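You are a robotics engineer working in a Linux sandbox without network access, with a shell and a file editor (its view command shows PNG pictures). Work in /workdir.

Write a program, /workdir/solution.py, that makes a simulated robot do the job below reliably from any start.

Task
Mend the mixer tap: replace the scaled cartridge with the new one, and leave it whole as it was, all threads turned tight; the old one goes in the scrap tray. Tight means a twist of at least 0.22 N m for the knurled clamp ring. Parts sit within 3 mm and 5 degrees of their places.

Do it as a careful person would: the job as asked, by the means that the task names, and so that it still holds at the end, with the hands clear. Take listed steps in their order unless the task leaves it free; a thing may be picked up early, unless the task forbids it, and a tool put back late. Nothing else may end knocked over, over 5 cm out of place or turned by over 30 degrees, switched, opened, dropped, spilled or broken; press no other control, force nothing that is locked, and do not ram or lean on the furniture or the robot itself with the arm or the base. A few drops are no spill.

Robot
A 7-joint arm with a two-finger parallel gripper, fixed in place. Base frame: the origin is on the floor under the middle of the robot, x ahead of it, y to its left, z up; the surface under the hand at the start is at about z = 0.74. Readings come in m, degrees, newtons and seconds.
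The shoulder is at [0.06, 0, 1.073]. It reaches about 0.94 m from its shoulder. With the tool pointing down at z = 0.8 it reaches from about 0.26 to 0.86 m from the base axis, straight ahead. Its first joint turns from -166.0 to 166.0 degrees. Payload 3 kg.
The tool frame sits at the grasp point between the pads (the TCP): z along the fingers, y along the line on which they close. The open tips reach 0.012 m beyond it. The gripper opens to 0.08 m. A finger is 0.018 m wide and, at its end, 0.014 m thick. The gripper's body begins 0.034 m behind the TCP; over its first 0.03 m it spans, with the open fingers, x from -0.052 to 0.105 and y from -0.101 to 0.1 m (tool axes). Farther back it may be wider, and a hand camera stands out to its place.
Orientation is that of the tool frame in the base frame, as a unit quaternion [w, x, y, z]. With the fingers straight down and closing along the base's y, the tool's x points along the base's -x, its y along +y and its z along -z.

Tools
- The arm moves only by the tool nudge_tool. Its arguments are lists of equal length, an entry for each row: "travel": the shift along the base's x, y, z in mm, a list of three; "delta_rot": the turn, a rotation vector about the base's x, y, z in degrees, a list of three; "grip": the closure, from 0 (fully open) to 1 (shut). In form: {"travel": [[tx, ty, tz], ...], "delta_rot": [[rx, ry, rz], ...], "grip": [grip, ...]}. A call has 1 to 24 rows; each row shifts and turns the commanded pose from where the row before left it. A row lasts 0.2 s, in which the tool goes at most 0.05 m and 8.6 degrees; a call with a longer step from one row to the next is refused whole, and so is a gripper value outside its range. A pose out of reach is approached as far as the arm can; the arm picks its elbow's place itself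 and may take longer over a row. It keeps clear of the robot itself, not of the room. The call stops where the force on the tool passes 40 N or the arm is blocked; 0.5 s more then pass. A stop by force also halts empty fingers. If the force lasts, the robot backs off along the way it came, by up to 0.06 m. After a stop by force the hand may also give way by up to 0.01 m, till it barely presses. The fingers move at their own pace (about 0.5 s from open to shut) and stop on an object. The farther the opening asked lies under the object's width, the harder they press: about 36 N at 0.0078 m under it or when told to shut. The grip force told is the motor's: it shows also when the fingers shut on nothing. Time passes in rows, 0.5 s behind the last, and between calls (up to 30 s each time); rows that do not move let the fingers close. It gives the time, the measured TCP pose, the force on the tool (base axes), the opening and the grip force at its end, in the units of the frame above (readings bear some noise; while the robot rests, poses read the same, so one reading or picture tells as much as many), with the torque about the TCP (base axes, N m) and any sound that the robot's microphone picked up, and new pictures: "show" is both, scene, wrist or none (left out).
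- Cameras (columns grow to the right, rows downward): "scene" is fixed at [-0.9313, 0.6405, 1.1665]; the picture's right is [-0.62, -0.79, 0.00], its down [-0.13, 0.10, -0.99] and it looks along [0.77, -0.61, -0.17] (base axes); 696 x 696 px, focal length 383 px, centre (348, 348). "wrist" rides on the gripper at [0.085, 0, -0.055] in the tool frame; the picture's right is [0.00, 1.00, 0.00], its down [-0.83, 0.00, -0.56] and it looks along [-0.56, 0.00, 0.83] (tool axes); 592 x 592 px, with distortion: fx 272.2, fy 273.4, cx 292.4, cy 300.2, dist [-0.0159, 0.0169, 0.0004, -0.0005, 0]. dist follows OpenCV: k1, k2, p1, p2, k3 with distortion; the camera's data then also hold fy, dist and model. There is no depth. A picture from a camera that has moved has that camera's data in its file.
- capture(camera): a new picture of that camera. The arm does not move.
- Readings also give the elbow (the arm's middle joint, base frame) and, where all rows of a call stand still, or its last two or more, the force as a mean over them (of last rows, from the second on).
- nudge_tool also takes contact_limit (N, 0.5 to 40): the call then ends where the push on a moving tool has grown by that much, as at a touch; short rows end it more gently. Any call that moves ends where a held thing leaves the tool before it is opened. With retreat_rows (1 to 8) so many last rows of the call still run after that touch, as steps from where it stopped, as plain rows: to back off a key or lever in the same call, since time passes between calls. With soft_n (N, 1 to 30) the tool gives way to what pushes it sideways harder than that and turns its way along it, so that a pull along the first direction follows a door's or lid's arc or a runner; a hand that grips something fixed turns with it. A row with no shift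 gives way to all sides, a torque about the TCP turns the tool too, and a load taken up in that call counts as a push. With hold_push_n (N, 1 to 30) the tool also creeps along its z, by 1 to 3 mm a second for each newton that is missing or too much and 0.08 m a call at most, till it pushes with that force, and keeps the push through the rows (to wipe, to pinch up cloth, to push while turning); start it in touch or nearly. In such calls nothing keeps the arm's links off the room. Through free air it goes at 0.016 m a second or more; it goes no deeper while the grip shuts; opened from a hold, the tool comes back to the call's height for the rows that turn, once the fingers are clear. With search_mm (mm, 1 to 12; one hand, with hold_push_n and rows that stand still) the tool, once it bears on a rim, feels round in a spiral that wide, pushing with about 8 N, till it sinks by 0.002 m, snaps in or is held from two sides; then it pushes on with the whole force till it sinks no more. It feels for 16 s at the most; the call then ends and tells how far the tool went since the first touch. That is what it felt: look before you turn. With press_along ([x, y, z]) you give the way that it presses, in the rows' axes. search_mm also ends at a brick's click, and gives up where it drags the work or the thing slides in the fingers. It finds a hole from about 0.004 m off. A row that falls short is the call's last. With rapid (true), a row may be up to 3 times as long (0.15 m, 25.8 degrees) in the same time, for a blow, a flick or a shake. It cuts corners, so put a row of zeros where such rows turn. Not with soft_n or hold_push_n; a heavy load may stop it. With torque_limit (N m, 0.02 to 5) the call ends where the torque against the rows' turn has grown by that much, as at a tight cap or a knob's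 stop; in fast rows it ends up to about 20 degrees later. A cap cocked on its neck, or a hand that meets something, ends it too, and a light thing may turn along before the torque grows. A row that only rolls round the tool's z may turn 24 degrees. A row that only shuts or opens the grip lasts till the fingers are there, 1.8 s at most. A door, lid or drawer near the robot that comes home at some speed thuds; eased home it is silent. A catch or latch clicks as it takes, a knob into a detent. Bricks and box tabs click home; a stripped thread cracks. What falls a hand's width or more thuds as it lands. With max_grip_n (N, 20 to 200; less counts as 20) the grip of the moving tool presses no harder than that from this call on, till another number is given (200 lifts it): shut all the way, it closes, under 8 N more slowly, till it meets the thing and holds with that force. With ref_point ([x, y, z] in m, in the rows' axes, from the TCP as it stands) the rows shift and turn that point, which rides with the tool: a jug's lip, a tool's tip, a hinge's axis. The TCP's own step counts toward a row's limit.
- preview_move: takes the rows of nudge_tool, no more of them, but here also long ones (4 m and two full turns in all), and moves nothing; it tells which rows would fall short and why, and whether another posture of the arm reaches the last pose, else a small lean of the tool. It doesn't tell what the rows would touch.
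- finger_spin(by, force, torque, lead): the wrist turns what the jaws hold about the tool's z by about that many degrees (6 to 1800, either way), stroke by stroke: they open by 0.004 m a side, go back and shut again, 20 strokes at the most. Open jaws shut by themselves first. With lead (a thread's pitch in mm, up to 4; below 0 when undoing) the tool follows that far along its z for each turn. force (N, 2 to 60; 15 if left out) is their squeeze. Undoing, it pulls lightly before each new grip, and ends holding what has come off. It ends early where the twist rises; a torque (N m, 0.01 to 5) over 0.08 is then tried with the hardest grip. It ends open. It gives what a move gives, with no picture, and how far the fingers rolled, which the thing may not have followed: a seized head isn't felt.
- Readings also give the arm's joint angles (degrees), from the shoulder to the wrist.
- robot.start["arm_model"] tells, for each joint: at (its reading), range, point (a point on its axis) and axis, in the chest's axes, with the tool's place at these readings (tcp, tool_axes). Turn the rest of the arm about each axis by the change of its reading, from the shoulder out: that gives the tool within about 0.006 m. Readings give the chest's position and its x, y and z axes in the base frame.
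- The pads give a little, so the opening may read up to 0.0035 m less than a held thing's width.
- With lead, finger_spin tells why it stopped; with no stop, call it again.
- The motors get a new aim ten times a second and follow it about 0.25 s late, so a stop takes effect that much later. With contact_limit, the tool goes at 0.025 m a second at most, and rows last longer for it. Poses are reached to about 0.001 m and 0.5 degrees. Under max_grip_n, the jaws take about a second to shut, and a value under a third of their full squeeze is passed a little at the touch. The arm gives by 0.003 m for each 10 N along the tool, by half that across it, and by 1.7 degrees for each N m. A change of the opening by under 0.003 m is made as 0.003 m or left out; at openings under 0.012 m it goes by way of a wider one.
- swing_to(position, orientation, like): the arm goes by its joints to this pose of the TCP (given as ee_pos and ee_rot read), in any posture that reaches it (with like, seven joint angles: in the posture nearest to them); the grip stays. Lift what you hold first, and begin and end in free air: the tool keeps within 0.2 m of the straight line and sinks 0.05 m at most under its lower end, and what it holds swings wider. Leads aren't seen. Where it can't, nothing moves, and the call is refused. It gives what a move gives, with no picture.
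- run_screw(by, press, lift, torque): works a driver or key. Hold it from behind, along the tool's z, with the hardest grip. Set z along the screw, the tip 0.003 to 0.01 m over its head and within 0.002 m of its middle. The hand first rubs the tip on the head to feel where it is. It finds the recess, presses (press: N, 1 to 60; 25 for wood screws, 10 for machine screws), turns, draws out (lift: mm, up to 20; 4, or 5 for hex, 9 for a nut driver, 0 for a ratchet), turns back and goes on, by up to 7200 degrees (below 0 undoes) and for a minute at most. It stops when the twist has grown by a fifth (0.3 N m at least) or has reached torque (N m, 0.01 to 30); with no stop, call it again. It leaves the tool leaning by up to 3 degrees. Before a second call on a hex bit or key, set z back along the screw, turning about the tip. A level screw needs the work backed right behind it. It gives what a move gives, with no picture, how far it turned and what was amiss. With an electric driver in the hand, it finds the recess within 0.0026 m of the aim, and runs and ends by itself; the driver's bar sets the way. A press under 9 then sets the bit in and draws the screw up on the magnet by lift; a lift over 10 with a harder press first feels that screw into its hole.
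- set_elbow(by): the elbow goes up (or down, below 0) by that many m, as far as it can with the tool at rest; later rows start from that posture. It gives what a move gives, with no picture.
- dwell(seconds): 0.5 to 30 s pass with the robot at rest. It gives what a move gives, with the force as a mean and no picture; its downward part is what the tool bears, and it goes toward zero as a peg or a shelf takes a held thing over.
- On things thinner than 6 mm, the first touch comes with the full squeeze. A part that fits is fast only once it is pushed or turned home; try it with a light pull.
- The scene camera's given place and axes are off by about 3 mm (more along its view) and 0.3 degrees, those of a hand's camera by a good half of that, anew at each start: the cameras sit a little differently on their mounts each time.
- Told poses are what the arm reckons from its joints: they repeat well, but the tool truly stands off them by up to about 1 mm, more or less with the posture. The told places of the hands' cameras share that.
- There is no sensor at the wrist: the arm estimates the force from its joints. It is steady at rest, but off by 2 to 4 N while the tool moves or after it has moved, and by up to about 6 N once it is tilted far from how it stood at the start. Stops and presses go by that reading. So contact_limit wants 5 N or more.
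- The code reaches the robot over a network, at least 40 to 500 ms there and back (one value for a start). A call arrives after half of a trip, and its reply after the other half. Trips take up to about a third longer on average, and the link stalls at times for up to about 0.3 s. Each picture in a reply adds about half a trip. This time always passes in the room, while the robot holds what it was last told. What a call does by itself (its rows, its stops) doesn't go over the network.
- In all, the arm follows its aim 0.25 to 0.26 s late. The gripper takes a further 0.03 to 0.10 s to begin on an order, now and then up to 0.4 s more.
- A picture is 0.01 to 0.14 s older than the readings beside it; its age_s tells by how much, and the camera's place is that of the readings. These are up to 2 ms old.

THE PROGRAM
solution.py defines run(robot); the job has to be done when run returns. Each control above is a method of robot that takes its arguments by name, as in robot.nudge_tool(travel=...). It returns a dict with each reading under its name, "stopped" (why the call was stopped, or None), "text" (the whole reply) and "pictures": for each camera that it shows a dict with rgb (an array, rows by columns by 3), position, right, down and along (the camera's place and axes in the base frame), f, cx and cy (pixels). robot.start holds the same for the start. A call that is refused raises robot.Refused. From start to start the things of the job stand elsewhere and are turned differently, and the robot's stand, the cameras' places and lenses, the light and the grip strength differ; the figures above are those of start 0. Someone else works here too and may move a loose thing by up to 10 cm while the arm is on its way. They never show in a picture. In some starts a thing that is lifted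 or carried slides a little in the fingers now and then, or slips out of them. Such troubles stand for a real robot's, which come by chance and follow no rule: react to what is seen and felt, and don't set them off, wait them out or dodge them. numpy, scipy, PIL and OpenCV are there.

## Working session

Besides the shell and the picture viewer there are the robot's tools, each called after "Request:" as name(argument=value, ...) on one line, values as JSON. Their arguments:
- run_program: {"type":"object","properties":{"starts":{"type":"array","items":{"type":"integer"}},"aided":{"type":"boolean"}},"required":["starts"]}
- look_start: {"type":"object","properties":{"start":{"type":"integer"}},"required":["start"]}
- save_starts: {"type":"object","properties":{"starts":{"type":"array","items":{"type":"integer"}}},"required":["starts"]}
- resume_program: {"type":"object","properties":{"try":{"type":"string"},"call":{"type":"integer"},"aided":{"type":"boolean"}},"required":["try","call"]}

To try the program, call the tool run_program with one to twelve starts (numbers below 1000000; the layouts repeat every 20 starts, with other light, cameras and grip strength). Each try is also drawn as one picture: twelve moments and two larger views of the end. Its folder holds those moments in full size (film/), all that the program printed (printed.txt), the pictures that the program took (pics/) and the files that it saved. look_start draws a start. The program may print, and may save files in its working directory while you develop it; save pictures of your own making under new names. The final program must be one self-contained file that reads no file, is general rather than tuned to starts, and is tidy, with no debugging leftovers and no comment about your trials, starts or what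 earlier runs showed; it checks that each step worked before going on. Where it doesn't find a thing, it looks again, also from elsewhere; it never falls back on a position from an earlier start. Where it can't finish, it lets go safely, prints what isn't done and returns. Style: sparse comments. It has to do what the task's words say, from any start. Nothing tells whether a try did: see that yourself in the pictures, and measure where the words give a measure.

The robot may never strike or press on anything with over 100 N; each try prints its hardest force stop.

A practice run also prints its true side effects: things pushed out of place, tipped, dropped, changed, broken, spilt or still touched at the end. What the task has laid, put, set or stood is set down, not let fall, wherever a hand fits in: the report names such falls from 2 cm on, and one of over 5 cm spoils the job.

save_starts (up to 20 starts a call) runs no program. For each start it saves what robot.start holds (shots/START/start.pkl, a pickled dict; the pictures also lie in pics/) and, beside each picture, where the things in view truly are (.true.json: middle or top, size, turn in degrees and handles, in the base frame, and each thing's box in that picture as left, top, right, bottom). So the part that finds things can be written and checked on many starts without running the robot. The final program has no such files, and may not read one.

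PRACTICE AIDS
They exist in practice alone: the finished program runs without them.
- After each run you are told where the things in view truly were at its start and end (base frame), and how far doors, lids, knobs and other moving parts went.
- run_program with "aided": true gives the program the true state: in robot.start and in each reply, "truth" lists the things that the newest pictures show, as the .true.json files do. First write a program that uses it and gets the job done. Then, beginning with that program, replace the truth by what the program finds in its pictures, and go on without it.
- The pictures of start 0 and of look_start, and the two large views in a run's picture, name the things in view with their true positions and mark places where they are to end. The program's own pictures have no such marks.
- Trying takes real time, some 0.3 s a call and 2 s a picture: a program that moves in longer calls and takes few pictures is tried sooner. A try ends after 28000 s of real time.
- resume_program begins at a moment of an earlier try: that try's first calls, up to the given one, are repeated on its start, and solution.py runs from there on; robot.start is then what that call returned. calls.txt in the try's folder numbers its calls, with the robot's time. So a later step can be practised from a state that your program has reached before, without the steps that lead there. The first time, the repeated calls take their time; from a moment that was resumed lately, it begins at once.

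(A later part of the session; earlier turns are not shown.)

```bash
cd /workdir; sed -n 400,800p dev/sol.py
```

```text
def best_fit(view, shape, seeds, slack, reaches=(4, 3, 2, 2)):
    results = [fit([view], shape, seed, slack, reaches) for seed in seeds]
    return max(results, key=lambda result: result[1], default=(None, 0.0))


def around(pose, x=0.0, y=0.0, z=0.0, yaw=0.0, pitch=0.0):
    """The pose, and poses that far (mm, degrees) off it each way."""
    steps = np.diag([x * MM, y * MM, z * MM, yaw, 0, pitch])
    return [pose] + [compose(pose, sign * step) for step in steps if step.any() for sign in (-1, 1)]


# ---------------------------------------------------------------- finding things

def spot_tap(view, least, earlier=None):
    """The pose of the whole tap, or that of its stand not far from an earlier pose; or None."""
    shape = WHOLE_TAP if earlier is None else STAND
    plan = Plan(view, place(view.hand, 0.1 * X), 0.5, TABLE + 0.015, 3 * MM)
    inner, outer = rectangle(-48, 45, 65, 0), rectangle(-70, 66, 86, 0)
    blue = np.clip(plan.colour[..., 2], -0.05, 0.2) * plan.seen

    def score(yaw):
        return plan.echo(PLATE_TOP, yaw) + 3 * (plan.mean(blue, inner, yaw) - plan.mean(blue, outer, yaw))

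    seeds = [compose(p, offset(x, yaw=yaw)) for p in plan.peaks(score, 6, np.arange(0, 180, 4.0))
             for x, yaw in ((0, 0), (-0.004, 180))]
    seeds = [seed for seed in seeds if view.shows(shape.points(seed)).mean() > 0.8
             and (earlier is None or apart(seed, earlier) < 0.12 and alike(seed, earlier, 60))]
    pose, support = best_fit(view, shape, seeds, (4, 4, 0, 3, 0, 0))
    return pose if support > least else None


def spot_tray(view, centre, half):
    plan = Plan(view, centre, half, TABLE + 0.03, 3 * MM)
    red = (plan.colour[..., 1] > 0.5) * plan.seen
    inner, outer = rectangle(-55, 55, 65, 0), rectangle(-90, 90, 100, 0)

    def score(yaw):
        return plan.echo(TRAY_RIM, yaw) + plan.mean(red, inner, yaw) - plan.mean(red, outer, yaw)

    pose, support = fit([view], TRAY, plan.peaks(score, 1, np.arange(0, 180, 4.0))[0], (4, 4, 0, 3, 0, 0))
    return pose if support > 0.3 and np.mean(view.colour_at(pose, inner + 10 * Z)[:, 1] > 0.5) > 0.45 else None


def spot_spares_tray(view, centre):
    plan = Plan(view, centre, 0.28, TABLE + 0.011, 3 * MM)
    brown = np.clip(plan.colour[..., 1] - view.backdrop[1], 0, 0.2) * (plan.colour[..., 1] < 0.5) * plan.seen
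    inner, outer = rectangle(-55, 55, 55, 0), rectangle(-75, 75, 75, 0)

    def score(yaw):
        return plan.echo(SPARES_TRAY.wires, yaw) + 3 * (plan.mean(brown, inner, yaw) - plan.mean(brown, outer, yaw))

    pose, support = best_fit(view, SPARES_TRAY, plan.peaks(score, 1, np.arange(0, 90, 3.0)), (4, 4, 0, 3, 0, 0))
    return pose if support > 0.5 else None


def spot_leaflet(views, tap):
    """The middle of the front foot of the leaflet that stands near the tap, or None."""
    plans = [Plan(view, tap, 0.45, TABLE, 3 * MM) for view in views]
    paper = [np.clip(plan.colour[..., 1] - view.backdrop[1], 0, 0.2) * plan.seen for plan, view in zip(plans, views)]
    inner, outer = LEAFLET_FOOT + 8 * X, np.vstack([LEAFLET_FOOT - 8 * X, mirrored((0, 235, 0), (25, 240, 0))])

    def score(yaw):
        return sum(plan.echo(LEAFLET_FOOT, yaw) + 3 * (plan.mean(pale, inner, yaw) - plan.mean(pale, outer, yaw))
                   for plan, pale in zip(plans, paper))

    seeds = [seed for peak in plans[0].peaks(score, 2, tap[3] + np.arange(-44, 45, 2.0)) for seed in around(peak, y=20)]
    pose, support = max((fit(views, LEAFLET_RIM, seed, (4, 15, 0, 2, 0, 0), (8, 6, 4, 2)) for seed in seeds),
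                        key=lambda result: result[1])
    return pose if support > 0.3 else None


def looks_like(view, part, pose):
    if part is LEVER:
        red, blue = (np.median(view.colour_at(pose, circle(1, 24.5, 8, y)), 0) for y in (4, -4))
        return red[1] - blue[1] + blue[2] - red[2] > 0.15
    if part.shape is CARTRIDGE:
        return (np.median(view.colour_at(pose, circle(9, 50))[:, 2]) > 0.12) == (part is NEW)
    top, hole = (view.colour_at(pose, circle(r, 18.5)) for r in (16, 6))
    brass, glare = top[:, 2] < -0.3, top[:, 0] > 5.4
    if part is RING:
        return np.mean(brass | glare) > 0.5
    return np.mean(brass) < 0.5 and np.median(top[:, 0]) - np.median(hole[:, 0]) > 0.15


def handle_met(view, hub, reach):
    """The share of the handle's edges in sight that are met, for every second degree round the lever's hub."""
    handles = [place(compose(hub, offset(yaw=yaw)), HANDLE * MM) for yaw in range(0, 360, 2)]
    met = np.array([view.match(handle, reach)[2] for handle in handles])
    shown = np.array([view.shows(handle[:, 0]) for handle in handles])
    return (met * shown).mean(1) / np.maximum(shown.mean(1), 0.6)


def key_yaw(view, part, pose):
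    """The yaw that the lever's handle or the cartridge's white mark gives, or None."""
    if part is LEVER:
        met = handle_met(view, pose, 1)
        return pose[3] + 2 * met.argmax() if met.max() > 0.35 else None
    track = circle(15, 29.6, 120)
    grey, red, blue = view.colour_at(pose, track).T
    white = grey / 2 + red - blue
    white -= (np.roll(white, 5) + np.roll(white, -5)) / 2
    white[CARTRIDGE.hides(track[:, 0] * [0.9, 0.9, 1], local(pose, view.eye) / MM)] = 0
    return pose[3] + 3 * white.argmax() - 180 if white.max() > 0.25 else None


def spot_part(view, part, centre, half):
    """The pose of a part that stands on the bench or in a tray near the centre, or None."""
    if part is NEW:
        plan = Plan(view, centre, half, TABLE + 0.045, MM)
        blue = np.clip(plan.colour[..., 2], 0.1, 0.3) * 5 * plan.seen
        score = plan.mean(blue, circle(10, 0)) - plan.mean(blue, circle(32, 0))
    else:
        z, *radii = {LEVER: (23, 20), SHROUD: (18, 22.5, 9.7), RING: (18, 20.2, 12.7), OLD: (50, 11.7)}[part]
        plan = Plan(view, centre, half, TABLE + z * MM, MM)
        score = plan.echo(np.vstack([circle(r, 0, 90) for r in radii]))
    slack, found = (3, 3, 3, 5 * part.keyed, 0, 0), []
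    for pose in plan.peaks(lambda yaw: score, 5):
        if part.shape is CARTRIDGE:
            pose = best_fit(view, part.shape, around(pose, 4, 4), slack)[0]
        yaw = key_yaw(view, part, pose) if part.keyed else 0.0
        if yaw is None or part is OLD:
            seeds = [upright(pose, pose[2], yaw) for yaw in range(0, 360, 15)]
        else:
            seeds = around(upright(pose, pose[2], yaw), z=4, yaw=5 * part.keyed)
        pose, support = best_fit(view, part.shape, seeds, slack)
        if support > 0.4 and pose[2] > TABLE - 0.008 and looks_like(view, part, pose):
            found.append((support, pose))
    return max(found, key=lambda entry: entry[0])[1] if found else None


def refit(view, part, pose):
    """The pose of a part that is still about where it was, or None."""
    seeds = around(pose, 3, 3, 4, 5 * part.keyed)
    pose, support = best_fit(view, part.shape, seeds, (3, 3, 3, 4 * part.keyed, 0, 0))
    return pose if support > 0.45 else None


def upside_down(view, part, pose):
    """Whether a part that passes for an upright one fits a close view better the other way up."""
    up, down = (best_fit(view, part.body.core, around(seed, 2, 2, 2), (2, 2, 1, 0, 1, 1))[1]
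                for seed in (pose, flipped(part, pose)))
    return down > max(up + 0.05, 0.5)


def clutter(view, pose, wire):
    """The share of the wire's points on the bench that show an edge or a colour other than the bench's."""
    points = place(pose, wire[:, 0] * MM)
    uv = view.project(points[view.shows(points)])
    if not len(uv):
        return 0.0
    tint = np.linalg.norm(sample(view.colour, uv)[:, 1:] - view.backdrop[1:], axis=-1)
    return float(np.mean((sample(view.edginess, uv) > 0.07) | (tint > 0.17)))


def spot_changes(views, earlier, tap):
    """The places on the bench, the plate or the spout that show the most new edges."""
    grid = np.mgrid[-0.28:0.17:0.005, -0.45:0.45:0.005, 0.015:0.1:0.02].reshape(3, -1).T
    x, y, z = grid.T
    places = place(tap, grid[(z < 0.02) | (abs(y) < 0.02) & (abs(x + 0.065) < 0.045) & (z > 0.07)])
    maps, found = [], []
    for view, before in zip(views, earlier):
        fresh = np.clip(25 * (view.edginess - 1.3 * cv2.dilate(before.edginess, np.ones((5, 5)))) - 0.5, 0, 1)
        maps.append((np.sqrt(cv2.GaussianBlur(fresh * view.open, (0, 0), 9)), view.project(places)))
    for _ in range(4):
        best = sum(sample(fresh, uv) for fresh, uv in maps).argmax()
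        found.append(places[best])
        for fresh, uv in maps:
            cv2.circle(fresh, tuple(uv[best].astype(int).tolist()), 32, 0.0, -1)
    return found


def rough_poses(views, body, centre, span):
    """The likeliest poses of a body near the centre, over all directions of its axis."""
    places = centre + np.mgrid[-span:span:0.002, -span:span:0.002, -0.024:0.025:0.002].reshape(3, -1).T
    places = places[places[:, 2] > TABLE + 0.005]
    plans = [Plan(view, centre, span + 0.055, centre[2], 1.2 * MM) for view in views]
    cells = [(plan.flatten(places) - plan.points[0, 0])[:, :2] / plan.step for plan in plans]
    ranked, count = [], 300
    for k in np.arange(count) + 0.5:
        lean = math.degrees(math.acos(1 - 2 * k / count)) * turn(137.508 * k).apply(X)
        pose = compose(np.r_[centre, 0, lean[:2]], offset(z=-body.length / 2 * MM))
        wires = [plan.flatten(place(pose, body.core.edges(pose, view))) - centre for plan, view in zip(plans, views)]
        score = sum(sample(plan.echo(wire / MM), uv) for plan, wire, uv in zip(plans, wires, cells))
        ranked.append((score.max(), pose + offset(*(places[score.argmax()] - centre))))
    poses = []
    for _, pose in sorted(ranked, key=lambda entry: -entry[0]):
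        if all(axis_of(pose) @ axis_of(other) < 0.95 for other in poses):
            poses.append(pose)
            if len(poses) == 8:
                return poses


def least_met(views, shape, pose):
    """The share of the shape's edges that is met in the view that bears it out least."""
    return min((fit([view], shape, pose, np.zeros(6), (2,))[1] for view in views
                if len(shape.edges(pose, view)) >= 25), default=0.0)


def spot_fallen(views, part, centre, top):
    """The pose of a part that lies near the centre in any attitude, and the share of its edges that were met;
    top is the middle of the tap's top."""
    body, results = part.body, [(None, 0.0)]
    poses = rough_poses(views, body, centre, 0.08 if part is LEVER else 0.034)
    poses += [flipped(part, pose) for pose in poses[:3]]
    if part.shape is CARTRIDGE:
        poses += rough_poses(views, body, centre + 0.027 * Z, 0.034)
    for seed in poses:
        pose, support = fit(views, body.core, seed, (3, 3, 3, 0, 6, 6), (4, 3, 3, 2, 2))
        if part is LEVER:
            yaw = 2 * sum(handle_met(view, pose, 2) for view in views).argmax()
            pose, support = fit(views, part.shape, compose(pose, offset(yaw=yaw)), (3, 3, 3, 5, 6, 6))
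        blueness = np.median([np.median(view.colour_at(pose, circle(16, 10))[:, 2]) for view in views])
        middle, lowest = middle_of(part, pose), part.shape.points(pose)[:, 2].min()
        buried = lowest < TABLE - 0.007 or apart(middle, top) < 0.028 and middle[2] < top[2]
        if body.blueness[0] < blueness < body.blueness[1] and not buried:
            support = min(support, least_met(views, part.shape if part is LEVER else body.core, pose) + 0.18)
            # Seen from below, the ring nearly passes for an upright one.
            results.append((pose, support - 0.04 * (part is RING) * axis_of(pose)[2]))
    return max(results, key=lambda result: result[1])


# ---------------------------------------------------------------- room for the hand

# The palm, the camera's bracket and the wrist: x0, x1, half y, z0.
HAND_BLOCKS = [(-0.034, 0.034, 0.103, 0.035), (-0.108, 0.053, 0.025, 0.041), (-0.062, 0.062, 0.062, 0.1)]


def forearm_clearance(hand, points):
    """The forearm counts as a ball, which hangs lower when the hand leans towards the shoulder."""
    sag = np.clip(0.25 * axis_of(hand)[:2] @ unit(SHOULDER - hand[:2]), 0, 0.09)
    centre = place(hand, 0.21 * Z) + (0.06 - sag) * Z
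    return min(np.linalg.norm(points - centre, axis=1).min(), centre[2] - TABLE) - 0.125


def clearance(hand, points, opening=OPENING, inner=-1.0):
    """How near the points come to the hand on its way in along the fingers; inner is the half width
    that is left free between them."""
    x, y, z = local(hand, points).T
    blocks = [[np.maximum(x0 - x, x - x1), abs(y) - half, z0 - z] for x0, x1, half, z0 in HAND_BLOCKS]
    outer = opening / 2 + 0.015 + 0.65 * np.clip(z - 0.005, 0, 0.03)
    fingers = [abs(x) - 0.0095, np.maximum(abs(y) - outer, inner - abs(y)), -0.0125 - z]
    gaps = np.array([*blocks, fingers])
    nearest = (np.linalg.norm(np.maximum(gaps, 0), axis=1) + np.minimum(gaps.max(1), 0)).min()
    return min(nearest, forearm_clearance(hand, points))


def hand_corners(opening):
    corners = [(0.052, 0.025, 0.044), (-0.098, 0.02, 0.048), (-0.105, 0.02, 0.06), (0.028, 0.101, 0.04),
               (-0.028, 0.101, 0.04), (0.009, opening / 2 + 0.014, -0.0125), (-0.009, opening / 2 + 0.014, -0.0125)]
    return np.vstack([corners, corners * np.array([1, -1, 1])])


def ground_clearance(hand, opening):
    return place(hand, hand_corners(opening))[:, 2].min() - TABLE


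def room_for(hand, points, opening, inner=-1.0):
    """The clearance of a hand that comes straight down, or down and then in along its fingers."""
    way_in = [compose(hand, offset(z=0.04)) + offset(z=rise) for rise in (0.02, 0.05, 0.09)]
    return min(clearance(step, points, opening, inner) for step in [hand, hand + offset(z=0.02), *way_in])


def opening_for(width):
    return min(width + 0.012, OPENING)


def grasps(body, pose):
    """Poses of the hand across or along a body's axis, each with the width that it closes on."""
    holds = [(offset(z=z * MM, yaw=yaw), width) for z, width in body.holds for yaw in range(0, 360, 15)]
    holds += [(offset(z=body.length / 2 * MM, roll=roll), body.length) for roll in (-90, 90)]
    for (hold, width), pitch in itertools.product(holds, range(-178, 180, 5)):
        hand = compose(pose, compose(hold, offset(pitch=pitch)))
        if lean_of(hand) < 62:
            for back in (0, 0.005):
                yield compose(hand, offset(z=back)), width * MM


def touches(spot):
    """Poses of the shut hand with its lowest edge at the spot."""
    for yaw, pitch in itertools.product(range(0, 360, 15), (-42, -25, 0, 25, 42, 53, 62)):
        hand = compose(offset(yaw=yaw), offset(pitch=pitch))
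        yield hand + offset(*(spot - place(hand, np.array([0.009 * np.sign(pitch), 0, -0.0125]))))


LEANS = [offset(roll=roll, pitch=pitch) for roll in range(-20, 21, 4) for pitch in range(-50, 67, 2)
         if math.hypot(roll, pitch) < 67]
UPS = np.array([local(lean, Z) for lean in LEANS])


def best_release(part, held, width):
    """The hand that leaves a held part over the origin, upright or else flat on its side; and its cost."""
    tilt = np.degrees(np.arccos(np.clip(UPS @ axis_of(held), -1, 1)))
    heights = UPS @ part.shape.points(held).T
    foot, top = heights.min(1), heights.max(1)
    fall = np.maximum(foot - (UPS @ hand_corners(opening_for(width)).T).min(1) + 0.0015, 0)
    rights_itself = tilt < math.degrees(math.atan2(part.body.holds[0][1], part.body.length)) - 12
    lying = 40 + 2 * abs(tilt - 90) + 1500 * (top - foot)
    cost = np.where(rights_itself, tilt, lying) + 2500 * fall + 10 * (1 - UPS[:, 2])
    best = cost.argmin()
    left = compose(LEANS[best], held)
    hand = LEANS[best] - offset(*middle_of(part, left)[:2], foot[best] - fall[best])
    x, y, _ = attitude(left).apply(X)
    return compose(offset(yaw=-math.degrees(math.atan2(y, x))), hand), cost[best]


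# ---------------------------------------------------------------- the arm

class Arm:
    def __init__(self, robot):
        self.robot, self.grip, self.mount = robot, 0.0, np.zeros(6)
        self.snapped = False
        self.note(robot.start)

    def note(self, reply):
        w, x, y, z = reply['ee_rot']
        position = np.array(reply['ee_pos'], float)
        forearm, bend, self.roll = reply['joint angles'][4:]
        self.reply, self.width = reply, reply['grip_width']
        near_yaw = bearing(position) - self.roll - forearm * math.cos(math.radians(bend))
        self.pose = pose_of(position, Rot.from_quat([x, y, z, w]) * FLIP, near_yaw)
        self.snapped |= 'snap' in str(reply.get('heard'))

    def rows(self, travel, turns, **options):
        """Runs the rows; False if they were stopped."""
        for i in range(0, len(travel), 24):
            shifts = (np.array(travel[i:i + 24]) / MM).tolist()
            self.note(self.robot.nudge_tool(travel=shifts, delta_rot=np.array(turns[i:i + 24]).tolist(),
                                            grip=[self.grip] * len(shifts), **options))
            if 'left the tool' in str(self.reply['stopped']):
                raise Lost
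            if self.reply['stopped']:
                return False
        return True

    def still(self, count=1, **options):
        return self.rows(np.zeros((count, 3)), np.zeros((count, 3)), **options)

    def look(self):
        self.still(show='wrist')
        return View(self.reply['pictures']['wrist'], self.pose, self.width, self.mount)

    def set_grip(self, grip):
        self.grip = grip
        self.still()

    def steps(self, poses):
        turns = [(attitude(b) * attitude(a).inv()).as_rotvec(degrees=True) for a, b in zip(poses, poses[1:])]
        return np.diff(np.array(poses)[:, :3], axis=0), np.array(turns)

    @staticmethod
    def between(start, goal, step):
        change = goal - start
        count = math.ceil(max(np.linalg.norm(change[:3]) / step, np.linalg.norm(change[3:]) / 7, 1))
        return np.linspace(start, goal, count + 1)

    def go(self, goal, step=0.035, **options):
        return self.rows(*self.steps(self.between(self.pose, self.unwound(goal), step)), **options)

    def lift(self, by, step=0.02):
        count = math.ceil(abs(by) / step)
        return self.rows([Z * by / count] * count, np.zeros((count, 3)))

    def route(self, goal):
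        """Up, across and down; a leaning hand needs more headroom."""
        height = CARRY + 0.0015 * max(lean_of(self.pose) - 25, lean_of(goal) - 25, 0)
        up, over = (pose + offset(z=max(height - pose[2], 0)) for pose in (self.pose, self.unwound(goal)))
        return [*self.between(up, over, 0.035), self.unwound(goal)]

    def follow(self, way):
        """Goes straight up to the first pose, along the way, and straight down to the last."""
        if way[0][2] - self.pose[2] > 0.005:
            self.lift(way[0][2] - self.pose[2])
        across = [*self.between(self.pose, way[1], 0.045), *way[2:-1]]
        if not (self.rows(*self.steps(across)) and (way[-2][2] == way[-1][2] or self.go(way[-1], 0.02))):
            raise Failure('something is in the way of the hand')

    def cross(self, goal):
        self.follow(self.route(goal))

    def rise(self):
        by = self.route(self.pose)[0][2] - self.pose[2]
        if by > 0.005:
            self.lift(by)

    def straighten(self):
        """Takes a contorted arm back to its usual posture, high over the bench."""
        _, _, upper_arm, _, forearm, _, _ = self.reply['joint angles']
        if max(abs(upper_arm), abs(forearm)) > 75:
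            goal = lookout(bearing(self.pose))
            self.lift(goal[2] - self.pose[2], 0.035)
            self.go(goal)
            x, y, z, w = (attitude(goal) * FLIP).as_quat()
            with suppress(self.robot.Refused):
                self.note(self.robot.swing_to(position=goal[:3].tolist(), orientation=[w, x, y, z],
                                              like=[goal[3], 0, 0, 115, 0, 65, 0]))

    def twist(self, by, lead=0.0, step=12, **options):
        count = max(math.ceil(abs(by) / step), 1)
        return self.rows([Z * by * lead / count] * count, [Z * by / count] * count, **options)
```

```bash
cd /workdir; sed -n 800,1180p dev/sol.py
```

```text
    def press(self, force, count, **options):
        self.still(count, hold_push_n=force, press_along=[0, 0, -1], **options)

    def reaches(self, way):
        travel, turns = self.steps([self.pose, *way[:-3:len(way) // 8 + 1], *way[-3:]])
        reply = self.robot.preview_move(travel=(travel / MM).tolist(), delta_rot=turns.tolist(),
                                        grip=[self.grip] * len(travel))
        return 'would fall short' not in reply

    @staticmethod
    def unwound(pose):
        """The same pose, with its yaw counted so that the wrist is nearest the middle of its range."""
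        middle = bearing(pose) - (ROLL_LOW + ROLL_HIGH) / 2
        return pose + offset(yaw=middle + wrap(pose[3] - middle) - pose[3])


# ---------------------------------------------------------------- the job

class Job:
    def __init__(self, robot):
        self.arm = Arm(robot)
        self.tap = self.site = self.tray = self.spares = self.leaflet = self.first_views = None
        self.fitted, self.loose = [OLD, RING, SHROUD, LEVER], {}
        self.part = self.held = self.span = None

    # ------------------------------------------------------------ looking

    def find_tap(self):
        arm, first = self.arm, bearing(self.arm.pose)
        for swing in (None, 0, 45, 0, -45, -90, -45, 0, 45, 90):
            if swing is not None:
                arm.cross(lookout(np.clip(first + swing, -150, 150)))
            guess = spot_tap(arm.look(), 0.47)
            if guess is not None and 0.4 < apart(guess, SHOULDER) < 0.85:
                arm.cross(compose(upright(guess, TABLE, bearing(guess)), offset(-0.16, z=0.37)))
                self.tap = spot_tap(arm.look(), 0.47)
                if self.tap is not None and apart(self.tap, guess) < 0.025 and self.calibrate():
                    return
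        raise Failure('the tap was not found')

    def calibrate(self):
        """Finds the tap's axis and the camera's true place together, from views all round; False if they disagree."""
        views = []
        for roll, height in ((70, 0.21), (-15, 0.26), (-100, 0.21), (-180, 0.23), (-25, 0.19)):
            self.arm.cross(upright(self.tap, TABLE + height, bearing(self.tap) - roll))
            views.append(self.arm.look())
        self.tap, support = fit(views, WHOLE_TAP, self.tap, (3, 3, 1, 2, 0, 0), (8, 6, 4, 3, 2, 2),
                                np.array([2 * MM] * 3 + [0.25] * 3))
        if support < 0.58:
            return False
        self.arm.mount, self.site = views[0].mount, self.tap
        return True

    def look_from(self, x, y):
        """Looks down from a place that is fixed to where the tap first stood."""
        self.arm.cross(compose(self.site, offset(x, y, 0.31)))
        return self.look()

    def look(self):
        """Takes a picture; a held part is measured in it and then left out of it."""
        view = self.arm.look()
        if self.part is not None:
            self.measure_held(view)
            view.cover(self.part.shape.points(compose(view.hand, self.held)))
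        return view

    def search(self, name, spot, side):
        for x, y in ((-0.16, 0.15), (-0.2, -0.15), (-0.27, 0.1), (-0.1, 0.3), (-0.12, -0.2), (-0.04, 0)):
            pose = spot(self.look_from(x, y * side))
            if pose is not None:
                return pose
        raise Failure(f'the {name} was not found')

    def find_tray(self):
        self.tray = self.search('scrap tray', lambda view: spot_tray(view, self.tap, 0.5), -1)

    def check_tray(self):
        self.arm.rise()
        self.tray = spot_tray(self.look(), self.tray, 0.25)
        if self.tray is None:
            self.find_tray()

    def find_spare(self):
        self.loose[NEW] = self.search(NEW.name, lambda view: spot_part(view, NEW, view.eye, 0.33), 1)

    def overview(self):
        return [self.look_from(-0.11, y) for y in (0.15, -0.15)]

    def survey(self, part, centre):
        """Looks at a place from four sides for the part, in any attitude."""
        self.arm.straighten()
        views = []
        for roll in (90, 0, -90, -180):
            hand = compose(upright(centre, max(CARRY + 0.01, centre[2] + 0.1), bearing(centre) - roll), offset(-0.06))
            self.arm.cross(self.easiest(hand + offset(z=rise) for rise in (0, 0.05, 0.1)))
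            views.append(self.arm.look())
            for solid in (COLUMN, SPOUT):
                points = solid.points(self.tap)
                views[-1].cover(points[points[:, 2] > centre[2] + 0.02])
        return spot_fallen(views, part, centre, self.top())

    def find_fallen(self, part):
        def places():
            if part in self.loose:
                yield middle_of(part, self.loose[part])
            views = self.overview()
            known = [(other.shape, pose) for other, pose in self.loose.items() if other is not part]
            for view, (shape, pose) in itertools.product(views, [(CROWN, self.tap), *known]):
                view.cover(shape.points(pose), 24)
            changes = spot_changes(views, self.first_views, self.tap)
            yield from [changes[0], self.top() + 0.015 * Z, *changes[1:]]

        doubtful = []
        for centre in places():
            pose, support = self.survey(part, centre)
            # On its side, the shroud mirrors the bench and shows fewer edges.
            if support > 0.48 or support > 0.39 and part is SHROUD and abs(lean_of(pose) - 90) < 8:
                return pose
            if support > 0.25:
                doubtful.append((support, middle_of(part, pose)))
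        for _, centre in sorted(doubtful, key=lambda entry: -entry[0])[:3]:
            pose, support = self.survey(part, centre)
            if support > 0.41:
                return pose
        raise Failure(f'the {part.name} was not found')

    def locate(self, part):
        """Looks straight down on a loose part, and gives that view."""
        self.arm.straighten()
        for attempt in range(5):
            last = self.loose[part]
            ahead = offset(0.075 - 0.015 * attempt)
            hands = [compose(upright(last, CARRY + 0.02, self.tap[3] + yaw), ahead) for yaw in range(0, 360, 30)]
            self.arm.cross(self.easiest(hands))
            view = self.look()
            pose = spot_part(view, part, last, 0.14)
            if pose is None:
                self.retrieve(part)
            else:
                self.loose[part] = pose
                if apart(pose, last) < 0.015:
                    return view
        raise Failure(f'the {part.name} could not be located')

    def watch_tap(self):
        """Measures the tap in a new picture and gives that; if the tap has been moved, the hand follows it."""
        for _ in range(3):
            view = self.look()
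            for reach in (3, 9):
                seeds = around(self.tap, reach, reach, 0, reach)
                pose, support = best_fit(view, STAND, seeds, (reach, reach, 0, 2, 0, 0), (reach + 1, 3, 2, 2))
                if support > 0.55:
                    self.tap = pose
                    return view
            station = compose(inverse(self.tap), self.arm.pose)
            pose = self.search('tap', partial(spot_tap, least=0.6, earlier=self.tap), 1)
            self.tap = upright(pose, self.tap[2], pose[3])
            self.arm.cross(compose(self.tap, station) + offset(z=0.015))
        raise Failure('the tap could not be measured')

    def measure_held(self, view):
        part = self.part
        if abs(self.arm.width - self.span) > 0.006:
            raise Lost
        near = around(view.hand, 3, 0, 3, 6 * part.keyed)
        far = [hand for slid in around(view.hand, 7, 0, 7, 14 * part.keyed, 12) for hand in around(slid, 3, 0, 3, 0, 4)]
        for hands, least in ((near, 0.62), (near + far, 0.4)):
            seeds = [compose(hand, self.held) for hand in hands]
            pose, support = best_fit(view, part.shape, seeds, (2, 2, 2, 4 * part.keyed, 1, 1))
            if support > least:
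                self.held = compose(inverse(view.hand), pose)
                return

    def top(self):
        """The middle of the tap's top, as far as it is put together."""
        return place(self.tap, (0.127 if SHROUD in self.fitted else 0.118 if RING in self.fitted else 0.108) * Z)

    def seat(self, part):
        return compose(self.tap, offset(z=part.seat))

    def on_tap(self, part):
        """How far the part on the tap is off its seat, or None if it is not there."""
        view = self.watch_tap()
        seats = around(self.seat(part), yaw=4.5 * (part is LEVER))
        seeds = [seat + offset(z=rise * MM) for seat in seats for rise in (0, 2, 4, 7, 11)]
        pose, support = best_fit(view, part.shape.above(part.sunk), seeds, (0.5, 0.5, 2, 3 * part.keyed, 0.4, 0.4))
        if support > (0.4 if part is OLD else 0.45) and looks_like(view, part, pose):
            return compose(inverse(self.seat(part)), pose)
        return None

    def inspect(self, part):
        """Looks for the part on the tap from the front and, if need be, from one side."""
        self.arm.straighten()
        self.arm.cross(self.seat(part) + offset(z=part.grip + 0.045))
        off = self.on_tap(part)
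        if off is None:
            self.arm.twist(-35)
            off = self.on_tap(part)
            self.arm.twist(35)
        return off

    # ------------------------------------------------------------ choosing places

    def obstacles(self, without=None):
        things = [(PLATE, self.tap), (SPOUT, self.tap), (COLUMN, self.tap), (TRAY, self.tray),
                  (SPARES_TRAY, self.spares), (LEAFLET, self.leaflet)]
        parts = {**self.loose, **{part: self.seat(part) for part in self.fitted}}
        things += [(part.shape, pose) for part, pose in parts.items() if part is not without]
        return np.vstack([shape.points(pose) for shape, pose in things if pose is not None])

    def awkwardness(self, hand):
        """The cost of a pose near the arm's limits or turned far round."""
        roll, reach = bearing(hand) - Arm.unwound(hand)[3], apart(place(hand, 0.21 * Z), SHOULDER)
        cramped = min(0.44, apart(hand, SHOULDER)) - reach
        return (max(ROLL_LOW - roll, roll - ROLL_HIGH, 0) / 4 + 200 * max(reach - 0.76, cramped, 0)
                + abs(wrap(hand[3] - self.tap[3])) / 400)

    def strain(self, hand, obstacles):
        """The cost of a pose of the open hand, crowding included."""
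        return 400 * max(0.025 - clearance(hand, obstacles), 0) + self.awkwardness(hand)

    def easiest(self, hands):
        return min(hands, key=partial(self.strain, obstacles=self.obstacles()))

    def free_spots(self, view, part, hands, yaws):
        """Places on the bench, each after the cost of putting the part there with these hands over it."""
        footprint = np.vstack([FOOTPRINT, *[HANDLE * [1.1, k, 0] for k in (0.7, 1.4, 2.1, 2.8) if part is LEVER]])
        points = self.obstacles(part)
        for x, y, yaw in itertools.product((-0.21, -0.19, -0.16), np.arange(-0.25, 0.26, 0.025), yaws):
            spot = compose(self.tap, offset(x, y, yaw=yaw))
            crowding = sum(max(0.13 - apart(spot, at), 0) for other, at in self.loose.items() if other is not part)
            strain = sum(self.strain(compose(spot, hand), points) for hand in hands)
            detour = abs(apart(spot, self.tap) - 0.23)
            yield 30 * clutter(view, spot, footprint) + strain + 40 * crowding + 4 * detour, spot

    def free_spot(self, part):
        spots = self.free_spots(self.look_from(-0.17, 0), part, [offset(z=part.grip)], (0, -60, 60))
        return min(spots, key=lambda entry: entry[0])[1]

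    def way_to(self, goal):
        """The poses by which the held part gets to the goal, no higher than the things on the way ask for."""
        goal, points = Arm.unwound(goal), self.obstacles(self.part)
        way = Arm.between(self.arm.pose, goal, 0.02)
        for hand in way:
            own = self.part.shape.points(compose(hand, self.held))
            below = points[cKDTree(own[:, :2]).query(points[:, :2])[0] < 0.025]
            hand[2] += max(below[:, 2].max(initial=TABLE + 0.012) + 0.02 - own[:, 2].min(), 0)
            while min(clearance(hand, points, self.span), ground_clearance(hand, self.span)) < 0.018:
                hand[2] += 0.005
        heights = np.minimum(np.maximum.accumulate(way[:, 2]), np.maximum.accumulate(way[::-1, 2])[::-1])
        rows = np.arange(len(way))
        way[:, 2] = (heights - 0.025 * abs(rows - rows[:, None])).max(1)
        return [*way, goal]

    def reachable(self, options, way, tried=()):
        """Of options (cost, hand, ...), the cheapest that the arm can reach by way(hand) and that is unlike
        the tried hands, or None."""
        tried = list(tried)
        for option in sorted(options, key=lambda entry: entry[0]):
            hand = option[1]
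            if len(tried) < 60 and not any(apart(hand, other) < 0.04 and alike(hand, other, 12) for other in tried):
                if self.arm.reaches(way(hand)):
                    return option[1:]
                tried.append(hand)
        return None

    def way_in(self, hand):
        return [*self.arm.route(compose(hand, offset(z=0.04))), Arm.unwound(hand)]

    def grasp_fallen(self, part, pose, tried):
        """The grasp that has room and lets the part be turned farthest upright, and the width it closes on."""
        crowned = apart(pose, self.tap) < 0.035 and pose[2] > TABLE + 0.08
        points, own, options = self.obstacles(part), part.shape.points(pose), []
        for hand, width in grasps(part.body, pose):
            opening = opening_for(width)
            if ground_clearance(hand, opening) < 0.0015 or clearance(hand, own, opening, width / 2 + 0.004) < 0.001:
                continue
            room = room_for(hand, points, opening, width / 2)
            if room > 0.001:
                held = compose(inverse(hand), pose)
                cost = (best_release(part, held, width)[1] + 25000 * max(0.005 - room, 0) + 500 * max(0.02 - room, 0)
                        + 10 * self.awkwardness(hand) - 300 * middle_of(part, held)[2]
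                        + lean_of(hand) * (1 if crowned else 0.1))
                options.append((cost, hand, width))
        return self.reachable(options, self.way_in, tried)

    def drag_for(self, part, pose, tried):
        """Where the shut fingers bear on a hemmed-in part to drag it into the open, and their travel."""
        points, own, middle, options = self.obstacles(part), part.shape.points(pose), middle_of(part, pose), []
        foot, top = own[:, 2].min(), own[np.linalg.norm(own - middle, axis=1) < 0.03, 2].max()
        low, tall = (cKDTree(points[points[:, 2] > min(foot + rise, TABLE + 0.1), :2]) for rise in (0.004, 0.03))
        for way, shift in itertools.product(turn(np.arange(0, 360, 20)[:, None]).apply(X), (0, 0.009, 0.016)):
            track = (middle + np.outer((0, 0.025, 0.05), way))[:, :2]
            low_gaps, tall_gaps = low.query(track)[0], tall.query(track)[0]
            if low_gaps.min() < min(low_gaps[0] - 0.003, 0.026):
                continue
            crowding = max(0.1 - tall_gaps[-1], 0) + max(0.05 - low_gaps[-1], 0) + shift
            for hand in touches(np.r_[(middle + shift * way)[:2], top - 0.006]):
                if clearance(hand, points, 0) > 0.002 and ground_clearance(hand, 0) > 0.004:
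                    room = min(room_for(step, points, 0) for step in (hand, hand + offset(*(0.05 * way))))
                    if room > 0.002:
                        cost = 1000 * crowding + 3000 * max(0.01 - room, 0) + 10 * self.awkwardness(hand)
                        options.append((cost + lean_of(hand) / 10, hand, 0.05 * way))
        return self.reachable(options, self.way_in, tried)

    def grasp_for(self, view, part):
        pose, points = self.loose[part], self.obstacles(part)

        def cost(hand):
            tips = clutter(view, upright(hand, pose[2], hand[3]), FINGERTIPS) * (part.shape is not CARTRIDGE)
            return self.strain(hand, points) + 10 * tips + part.keyed * abs(wrap(hand[3] - pose[3])) / 100

        yaws = range(-40, 41, 10) if part.keyed else range(0, 360, 10)
        return min((compose(pose, offset(z=part.grip, yaw=yaw)) for yaw in yaws), key=cost)

    def over_tray(self):
        """The pose that stands the old cartridge in the tray, leaning no more than the reach asks for."""
        spot = compose(upright(self.tray, TABLE + 0.004, bearing(self.tray)), offset(-0.022))
        for pitch in (0, 10, 15, 20, 25, 35):
            hand = compose(compose(spot, offset(pitch=-pitch)), offset(z=OLD.grip))
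            beyond = hand + np.r_[turn(hand[3]).apply(0.015 * X), 0, 0, 0]
            if self.arm.reaches(self.arm.route(beyond)):
                return hand
        raise Failure('the scrap tray is out of reach')

    def scrapped(self):
        self.check_tray()
        x, y, z = local(self.tray, middle_of(OLD, self.loose[OLD]))
        return abs(x) < 0.055 and abs(y) < 0.065 and z < 0.042

    # ------------------------------------------------------------ handling

    def shut_on(self, width):
        self.arm.set_grip(1.0)
        self.span = width
        if abs(self.arm.width - width) > 0.004:
            raise Lost

    def carry(self, part, held):
        self.part, self.held = part, held
        self.arm.lift(np.clip(CARRY - self.arm.pose[2], 0.005, 0.035))
        self.look()

    def let_go(self, grip=0.0):
        self.part = None
        self.arm.set_grip(grip)

    def sits_well(self):
        slip = place(self.held, self.part.grip * Z)
        return lean_of(self.held) < 6 and abs(slip[0]) < 0.007 and abs(slip[2]) < 0.007

    def hand_for(self, pose):
        return compose(pose, inverse(self.held))

    def pick(self, part):
        arm = self.arm
        for _ in range(6):
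            hand = self.grasp_for(self.locate(part), part)
            if clearance(hand, self.obstacles(part)) < 0.004:
                self.retrieve(part, badly_placed=True)
                continue
            arm.cross(hand + offset(z=0.045))
            pose = refit(self.look(), part, self.loose[part])
            if pose is None:
                continue
            pose[2] = max(pose[2], self.tap[2])
            if not part.keyed:
                pose[3] = hand[3]
            self.loose[part] = pose
            hand = upright(pose, pose[2] + part.grip, hand[3])
            arm.go(hand + offset(z=0.035))
            arm.go(hand, 0.005, contact_limit=12)
            view = self.look()
            seen = refit(view, part, pose)
            if not part.keyed and upside_down(view, part, pose):
                self.retrieve(part, badly_placed=True)
            elif arm.pose[2] - hand[2] < 0.003 and seen is not None and apart(seen, hand) < 0.004:
                self.shut_on(part.width)
                held = compose(inverse(arm.pose), seen)
                return self.carry(part, held * [1, 0, 1, 1, 1, 1])
```

```bash
cd /workdir; sed -n 1180,1540p dev/sol.py
```

```text
                return self.carry(part, held * [1, 0, 1, 1, 1, 1])
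        raise Failure(f'the {part.name} could not be picked up')

    def set_down(self, hand, floor):
        """Lowers the hand till the held part stands on the floor, and leaves it there."""
        def lowered(gap):
            lowest = self.part.shape.points(compose(hand, self.held))[:, 2].min()
            return hand + offset(z=floor + gap - lowest)

        self.arm.follow(self.way_to(lowered(0.035)))
        self.look()
        self.arm.go(lowered(0.002), 0.005, contact_limit=12)
        self.arm.press(4, 8)
        left = compose(self.arm.pose, self.held)
        self.arm.lift(0.001)
        self.let_go(0.4 if self.part.shape is CARTRIDGE else 0.0)
        self.arm.lift(0.05)
        self.arm.grip = 0.0
        return left

    def park(self, spot):
        part = self.part
        self.loose[part] = left = self.set_down(self.hand_for(spot), spot[2])
        pose = spot_part(self.look(), part, left, 0.06)
        if pose is None:
            self.locate(part)
        else:
            self.loose[part] = pose

    def measure_fallen(self):
        view = self.arm.look()
        if abs(self.arm.width - self.span) > 0.006:
            raise Lost
        seeds = [compose(hand, self.held) for hand in around(view.hand, 4, 0, 4, 0, 10)]
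        seen, support = best_fit(view, self.part.body.core, seeds, (2, 2, 2, 0, 3, 3), (6, 4, 3, 2))
        if support > 0.45:
            self.held = compose(inverse(view.hand), seen)

    def take_fallen(self, part, hand, width):
        arm, near = self.arm, compose(hand, offset(z=0.04))
        with suppress(Failure):
            arm.cross(near)
            arm.go(hand, 0.004, contact_limit=10)
        if np.linalg.norm(arm.pose[:3] - hand[:3]) > 0.004:
            raise Lost
        self.shut_on(width)
        self.part, self.held = part, compose(inverse(arm.pose), self.loose[part])
        arm.go(near, 0.006)
        self.measure_fallen()

    def lay_down(self, bench):
        """Lowers the held part to a free spot near by, turned towards upright; False if none is in reach."""
        arm, part, points = self.arm, self.part, self.obstacles(self.part)
        release = best_release(part, self.held, self.span)[0]
        lying = lean_of(compose(release, self.held)) > 60
        next_hand = release * [1, 1, 1, 1, -1, -1] if lying else offset(z=part.grip)
        options = []
        for cost, spot in self.free_spots(bench, part, [release, next_hand], range(0, 360, 20)):
            hand = Arm.unwound(compose(spot, release))
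            if room_for(hand, points, opening_for(self.span)) > 0.012:
                options.append((cost + 10 * apart(hand, arm.pose) + abs(hand[3] - arm.pose[3]) / 150, hand))
        choice = self.reachable(options, self.way_to)
        if choice is None:
            return False
        target = compose(choice[0], self.held)
        arm.follow(self.way_to(choice[0] + offset(z=0.02)))
        self.measure_fallen()
        hand = self.hand_for(target)
        hand[2] += max(0.0015 - ground_clearance(hand, self.span), 0)
        arm.go(hand + offset(z=0.014), 0.005)
        arm.go(hand + offset(z=-0.002), 0.002, contact_limit=6)
        return True

    def back_off(self):
        self.arm.go(compose(self.arm.pose, offset(z=0.04)), 0.005)
        self.arm.rise()
        self.arm.grip = 0.0

    def turn_over(self, part, tried):
        """Moves a fallen part one step nearer to standing; False if no grasp has room."""
        arm, bench = self.arm, self.look_from(-0.17, 0)
        choice = self.grasp_fallen(part, self.loose[part], tried)
        if choice is None:
            return False
        hand, width = choice
        tried.append(hand)
        arm.grip = ajar = 1 - opening_for(width) / OPENING
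        with suppress(Lost):
            self.take_fallen(part, hand, width)
            if self.lay_down(bench):
                tried.clear()
            else:
                arm.go(hand, 0.003, contact_limit=6)
            self.loose[part] = compose(arm.pose, self.held)
        self.let_go(ajar)
        self.back_off()
        return True

    def drag_free(self, part, tried):
        """Drags a fallen part gently towards open bench; False if the hand cannot get at it."""
        arm, choice = self.arm, self.drag_for(part, self.loose[part], tried)
        if choice is None:
            return False
        hand, travel = choice
        tried[:] = [hand]
        arm.set_grip(1.0)
        with suppress(Failure):
            arm.cross(compose(hand, offset(z=0.04)))
            arm.go(hand + offset(z=0.012), 0.004, contact_limit=8)
            if not arm.go(hand + offset(z=-0.018), 0.002, contact_limit=6):
                arm.press(5, 4)
                arm.go(arm.pose + offset(*travel), 0.003, hold_push_n=5, press_along=[0, 0, -1])
                self.loose[part] = self.loose[part] + offset(*(0.6 * travel))
        arm.lift(0.01)
        self.back_off()
        return True

    def retrieve(self, part, badly_placed=False):
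        """Finds a part that has fallen and stands it where it can be picked up; False if it is left in the scrap."""
        tried = []
        for _ in range(20):
            self.loose[part] = pose = self.find_fallen(part)
            standing, points = upright(pose, pose[2], pose[3]), self.obstacles(part)
            yaws = range(-40, 41, 10) if part is LEVER else range(0, 360, 10)
            strain = min(self.strain(compose(standing, offset(z=part.grip, yaw=yaw)), points) for yaw in yaws)
            if lean_of(pose) < 6 and pose[2] < TABLE + 0.007 and strain < 3 and not badly_placed:
                self.loose[part] = standing
                return True
            badly_placed = False
            if not (len(tried) < 3 and self.turn_over(part, tried) or self.drag_free(part, tried)):
                break
        if part is OLD and self.scrapped():
            return False
        raise Failure(f'the {part.name} could not be stood up again')

    def scrap(self):
        """Stands the held old cartridge in the scrap tray."""
        for _ in range(4):
            hand, last = self.over_tray(), self.tray
            self.arm.cross(hand + offset(z=CARRY - hand[2]))
            self.check_tray()
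            if apart(self.tray, last) < 0.01:
                break
        self.loose[OLD] = self.set_down(hand, TABLE + 0.004)

    # ------------------------------------------------------------ work on the tap

    def grasp_on_tap(self, part, off):
        hand = self.seat(part) + offset(z=off[2] + part.grip)
        if not self.arm.go(hand, 0.005, contact_limit=15):
            self.arm.go(hand, 0.005, contact_limit=20)
        if self.arm.pose[2] - hand[2] > 0.004:
            raise Lost
        self.shut_on(part.width)

    def regrip_ring(self, roll):
        """Takes a fresh, centred hold on the ring at that roll of the wrist; gives its height over its seat."""
        arm = self.arm
        self.let_go(0.25)
        arm.twist(arm.roll - roll, step=22)
        off = self.on_tap(RING)
        if off is None:
            raise Lost
        arm.go(upright(self.tap, self.seat(RING)[2] + off[2] + RING.grip, arm.pose[3]), 0.005)
        self.shut_on(RING.width)
        return off[2]

    def comes_off(self):
        arm, before = self.arm, self.arm.pose[2]
        arm.lift(0.005, 0.002)
        free = arm.pose[2] - before > 0.0035
        if not free:
            arm.lift(-0.005)
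        return free

    def unscrew(self):
        arm = self.arm
        for stroke in range(9):
            rise = self.regrip_ring(ROLL_HIGH)
            if stroke == 0 and rise > 0.003 and self.comes_off():
                return
            arm.twist(arm.roll - ROLL_LOW, THREAD_LEAD, torque_limit=0.35 if rise > 0.003 else 2)
            if rise > 0.002 and self.comes_off():
                return
        raise Failure('the clamp ring does not come off')

    def is_tight(self, idle):
        """Turns on slowly and feels the twist over its idle reading: the pads slip on a tight ring."""
        twists = []
        for _ in range(8):
            self.arm.twist(-5)
            twists.append(self.arm.reply['torque'][2] - idle)
            if sum(twist > 0.55 for twist in twists) > 1:
                return True
        return np.mean(sorted(twists)[-3:]) > 0.38 and np.mean(twists) > 0.2

    def screw_down(self):
        arm, idle = self.arm, []
        for _ in range(12):
            rise = self.regrip_ring(ROLL_LOW)
            idle.append(arm.reply['torque'][2])
            stroke = arm.roll - (ROLL_HIGH - 40)
            if rise > 0.0038:
                arm.twist(stroke, hold_push_n=5)
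                idle.append(arm.reply['torque'][2])
            elif arm.twist(stroke, THREAD_LEAD, 5 if rise < 0.0012 else 12, torque_limit=0.3) and rise > 0.0005:
                idle.append(arm.reply['torque'][2])
            elif rise < 0.0018 and self.is_tight(np.median(idle)):
                return True
        return False

    def take_off(self, part, off):
        if part is RING:
            self.arm.go(self.seat(part) + offset(z=off[2] + part.grip), 0.005, contact_limit=15)
            self.unscrew()
        else:
            self.grasp_on_tap(part, off)
        self.arm.lift(0.02, 0.005)
        self.carry(part, offset(z=-part.grip))

    def align(self, strict):
        """Brings the held part just over its place; False if strict and it has slid too far in the fingers."""
        arm, part = self.arm, self.part
        goal = self.hand_for(self.tap + offset(z=part.poised))
        arm.follow(self.way_to(goal + offset(z=0.02)))
        for gap in (0.012, 0, 0, 0, 0, None):
            self.watch_tap()
            if strict and not self.sits_well():
                return False
            goal = self.hand_for(self.tap + offset(z=part.poised))
            miss = compose(arm.pose, self.held) - self.tap - offset(z=part.poised)
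            if gap is None or math.hypot(*miss[:2]) < 0.35 * MM and abs(miss[2]) < 2 * MM and abs(wrap(miss[3])) < 1:
                return True
            # Coming from above each time keeps the joints' friction the same.
            arm.go(goal + offset(z=0.008 + gap), 0.01)
            arm.lift(-0.008, 0.004)

    def insert(self, strict):
        """Lets the held part sink into its place under a light push; False if it does not."""
        arm, part = self.arm, self.part

        def sunk():
            return compose(arm.pose, self.held)[2] - self.seat(part)[2] < (0.0062 if part is RING else 0.005)

        for _ in range(3):
            if not self.align(strict):
                return False
            arm.press(7, 24 if part is NEW else 14, soft_n=5)
            if not sunk():
                arm.press(10, 4, search_mm=3)
            if sunk():
                self.part = None
                return True
        return False

    def push_home(self, force):
        self.arm.press(force, 16, soft_n=5)
        self.arm.press(2, 10, soft_n=3)

    def is_home(self, part):
        self.let_go()
        self.arm.lift(0.035)
        self.arm.go(self.seat(part) + offset(z=part.grip + 0.045))
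        off = self.on_tap(part)
        return off is not None and off[2] < 0.001 and abs(off[3]) < 4

    # ------------------------------------------------------------ steps

    def prepare(self):
        self.find_tap()
        self.find_tray()
        self.find_spare()
        self.first_views = self.overview()
        self.spares = spot_spares_tray(self.first_views[0], self.loose[NEW])
        self.leaflet = spot_leaflet(self.first_views, self.tap)

    def remove(self, part):
        self.fitted.remove(part)
        for _ in range(7):
            try:
                spot = None if part is OLD else self.free_spot(part)
                off = self.inspect(part)
                if off is not None:
                    self.take_off(part, off)
                elif self.retrieve(part) and part is OLD:
                    self.pick(part)
                else:
                    return
                if part is not OLD:
                    return self.park(spot)
                self.scrap()
                if self.scrapped():
                    return
            except Lost:
                self.let_go()
        raise Failure(f'the {part.name} could not be removed')

    def install(self, part):
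        off = None
        for attempt in range(9):
            try:
                self.arm.snapped = False
                placed = off is not None and part not in self.loose and abs(off[3]) < 4
                if placed:
                    self.grasp_on_tap(part, off)
                else:
                    if off is None:
                        self.pick(part)
                    else:
                        self.take_off(part, off)
                    off = None
                    if not self.insert(strict=attempt < 4):
                        self.park(self.loose[part] if part in self.loose else self.free_spot(part))
                        continue
                self.loose.pop(part, None)
                if part is RING:
                    fast = self.screw_down()
                else:
                    self.push_home(min(part.push + 4 * placed, 30))
                    fast = self.arm.snapped or part is NEW or placed
                if self.is_home(part) and fast:
                    self.fitted.append(part)
                    return
            except Lost:
                self.let_go()
            off = self.inspect(part)
            if off is None:
                self.retrieve(part)
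        raise Failure(f'the {part.name} could not be fitted')

    def withdraw(self):
        """Puts down what is held, if it can, and takes the hand clear."""
        if self.part is not None:
            with suppress(Failure, Lost):
                self.set_down(self.free_spot(self.part), TABLE)
        self.let_go()
        self.arm.lift(max(TABLE + 0.3 - self.arm.pose[2], 0.01))


def run(robot):
    job = Job(robot)
    steps = [('find the tap, the scrap tray and the new cartridge', job.prepare)]
    steps += [(f'remove the {part.name}', partial(job.remove, part)) for part in (LEVER, SHROUD, RING, OLD)]
    steps += [(f'fit the {part.name}', partial(job.install, part)) for part in (NEW, RING, SHROUD, LEVER)]
    try:
        while steps:
            steps[0][1]()
            steps.pop(0)
        print('The tap is mended.')
    except Exception as trouble:
        print(f'Stopped: {trouble}. Not done: {"; ".join(name for name, _ in steps)}.')
    try:
        job.withdraw()
    except (Lost, robot.Refused) as trouble:
        print(f'The hand could not be taken clear: {trouble}')
```

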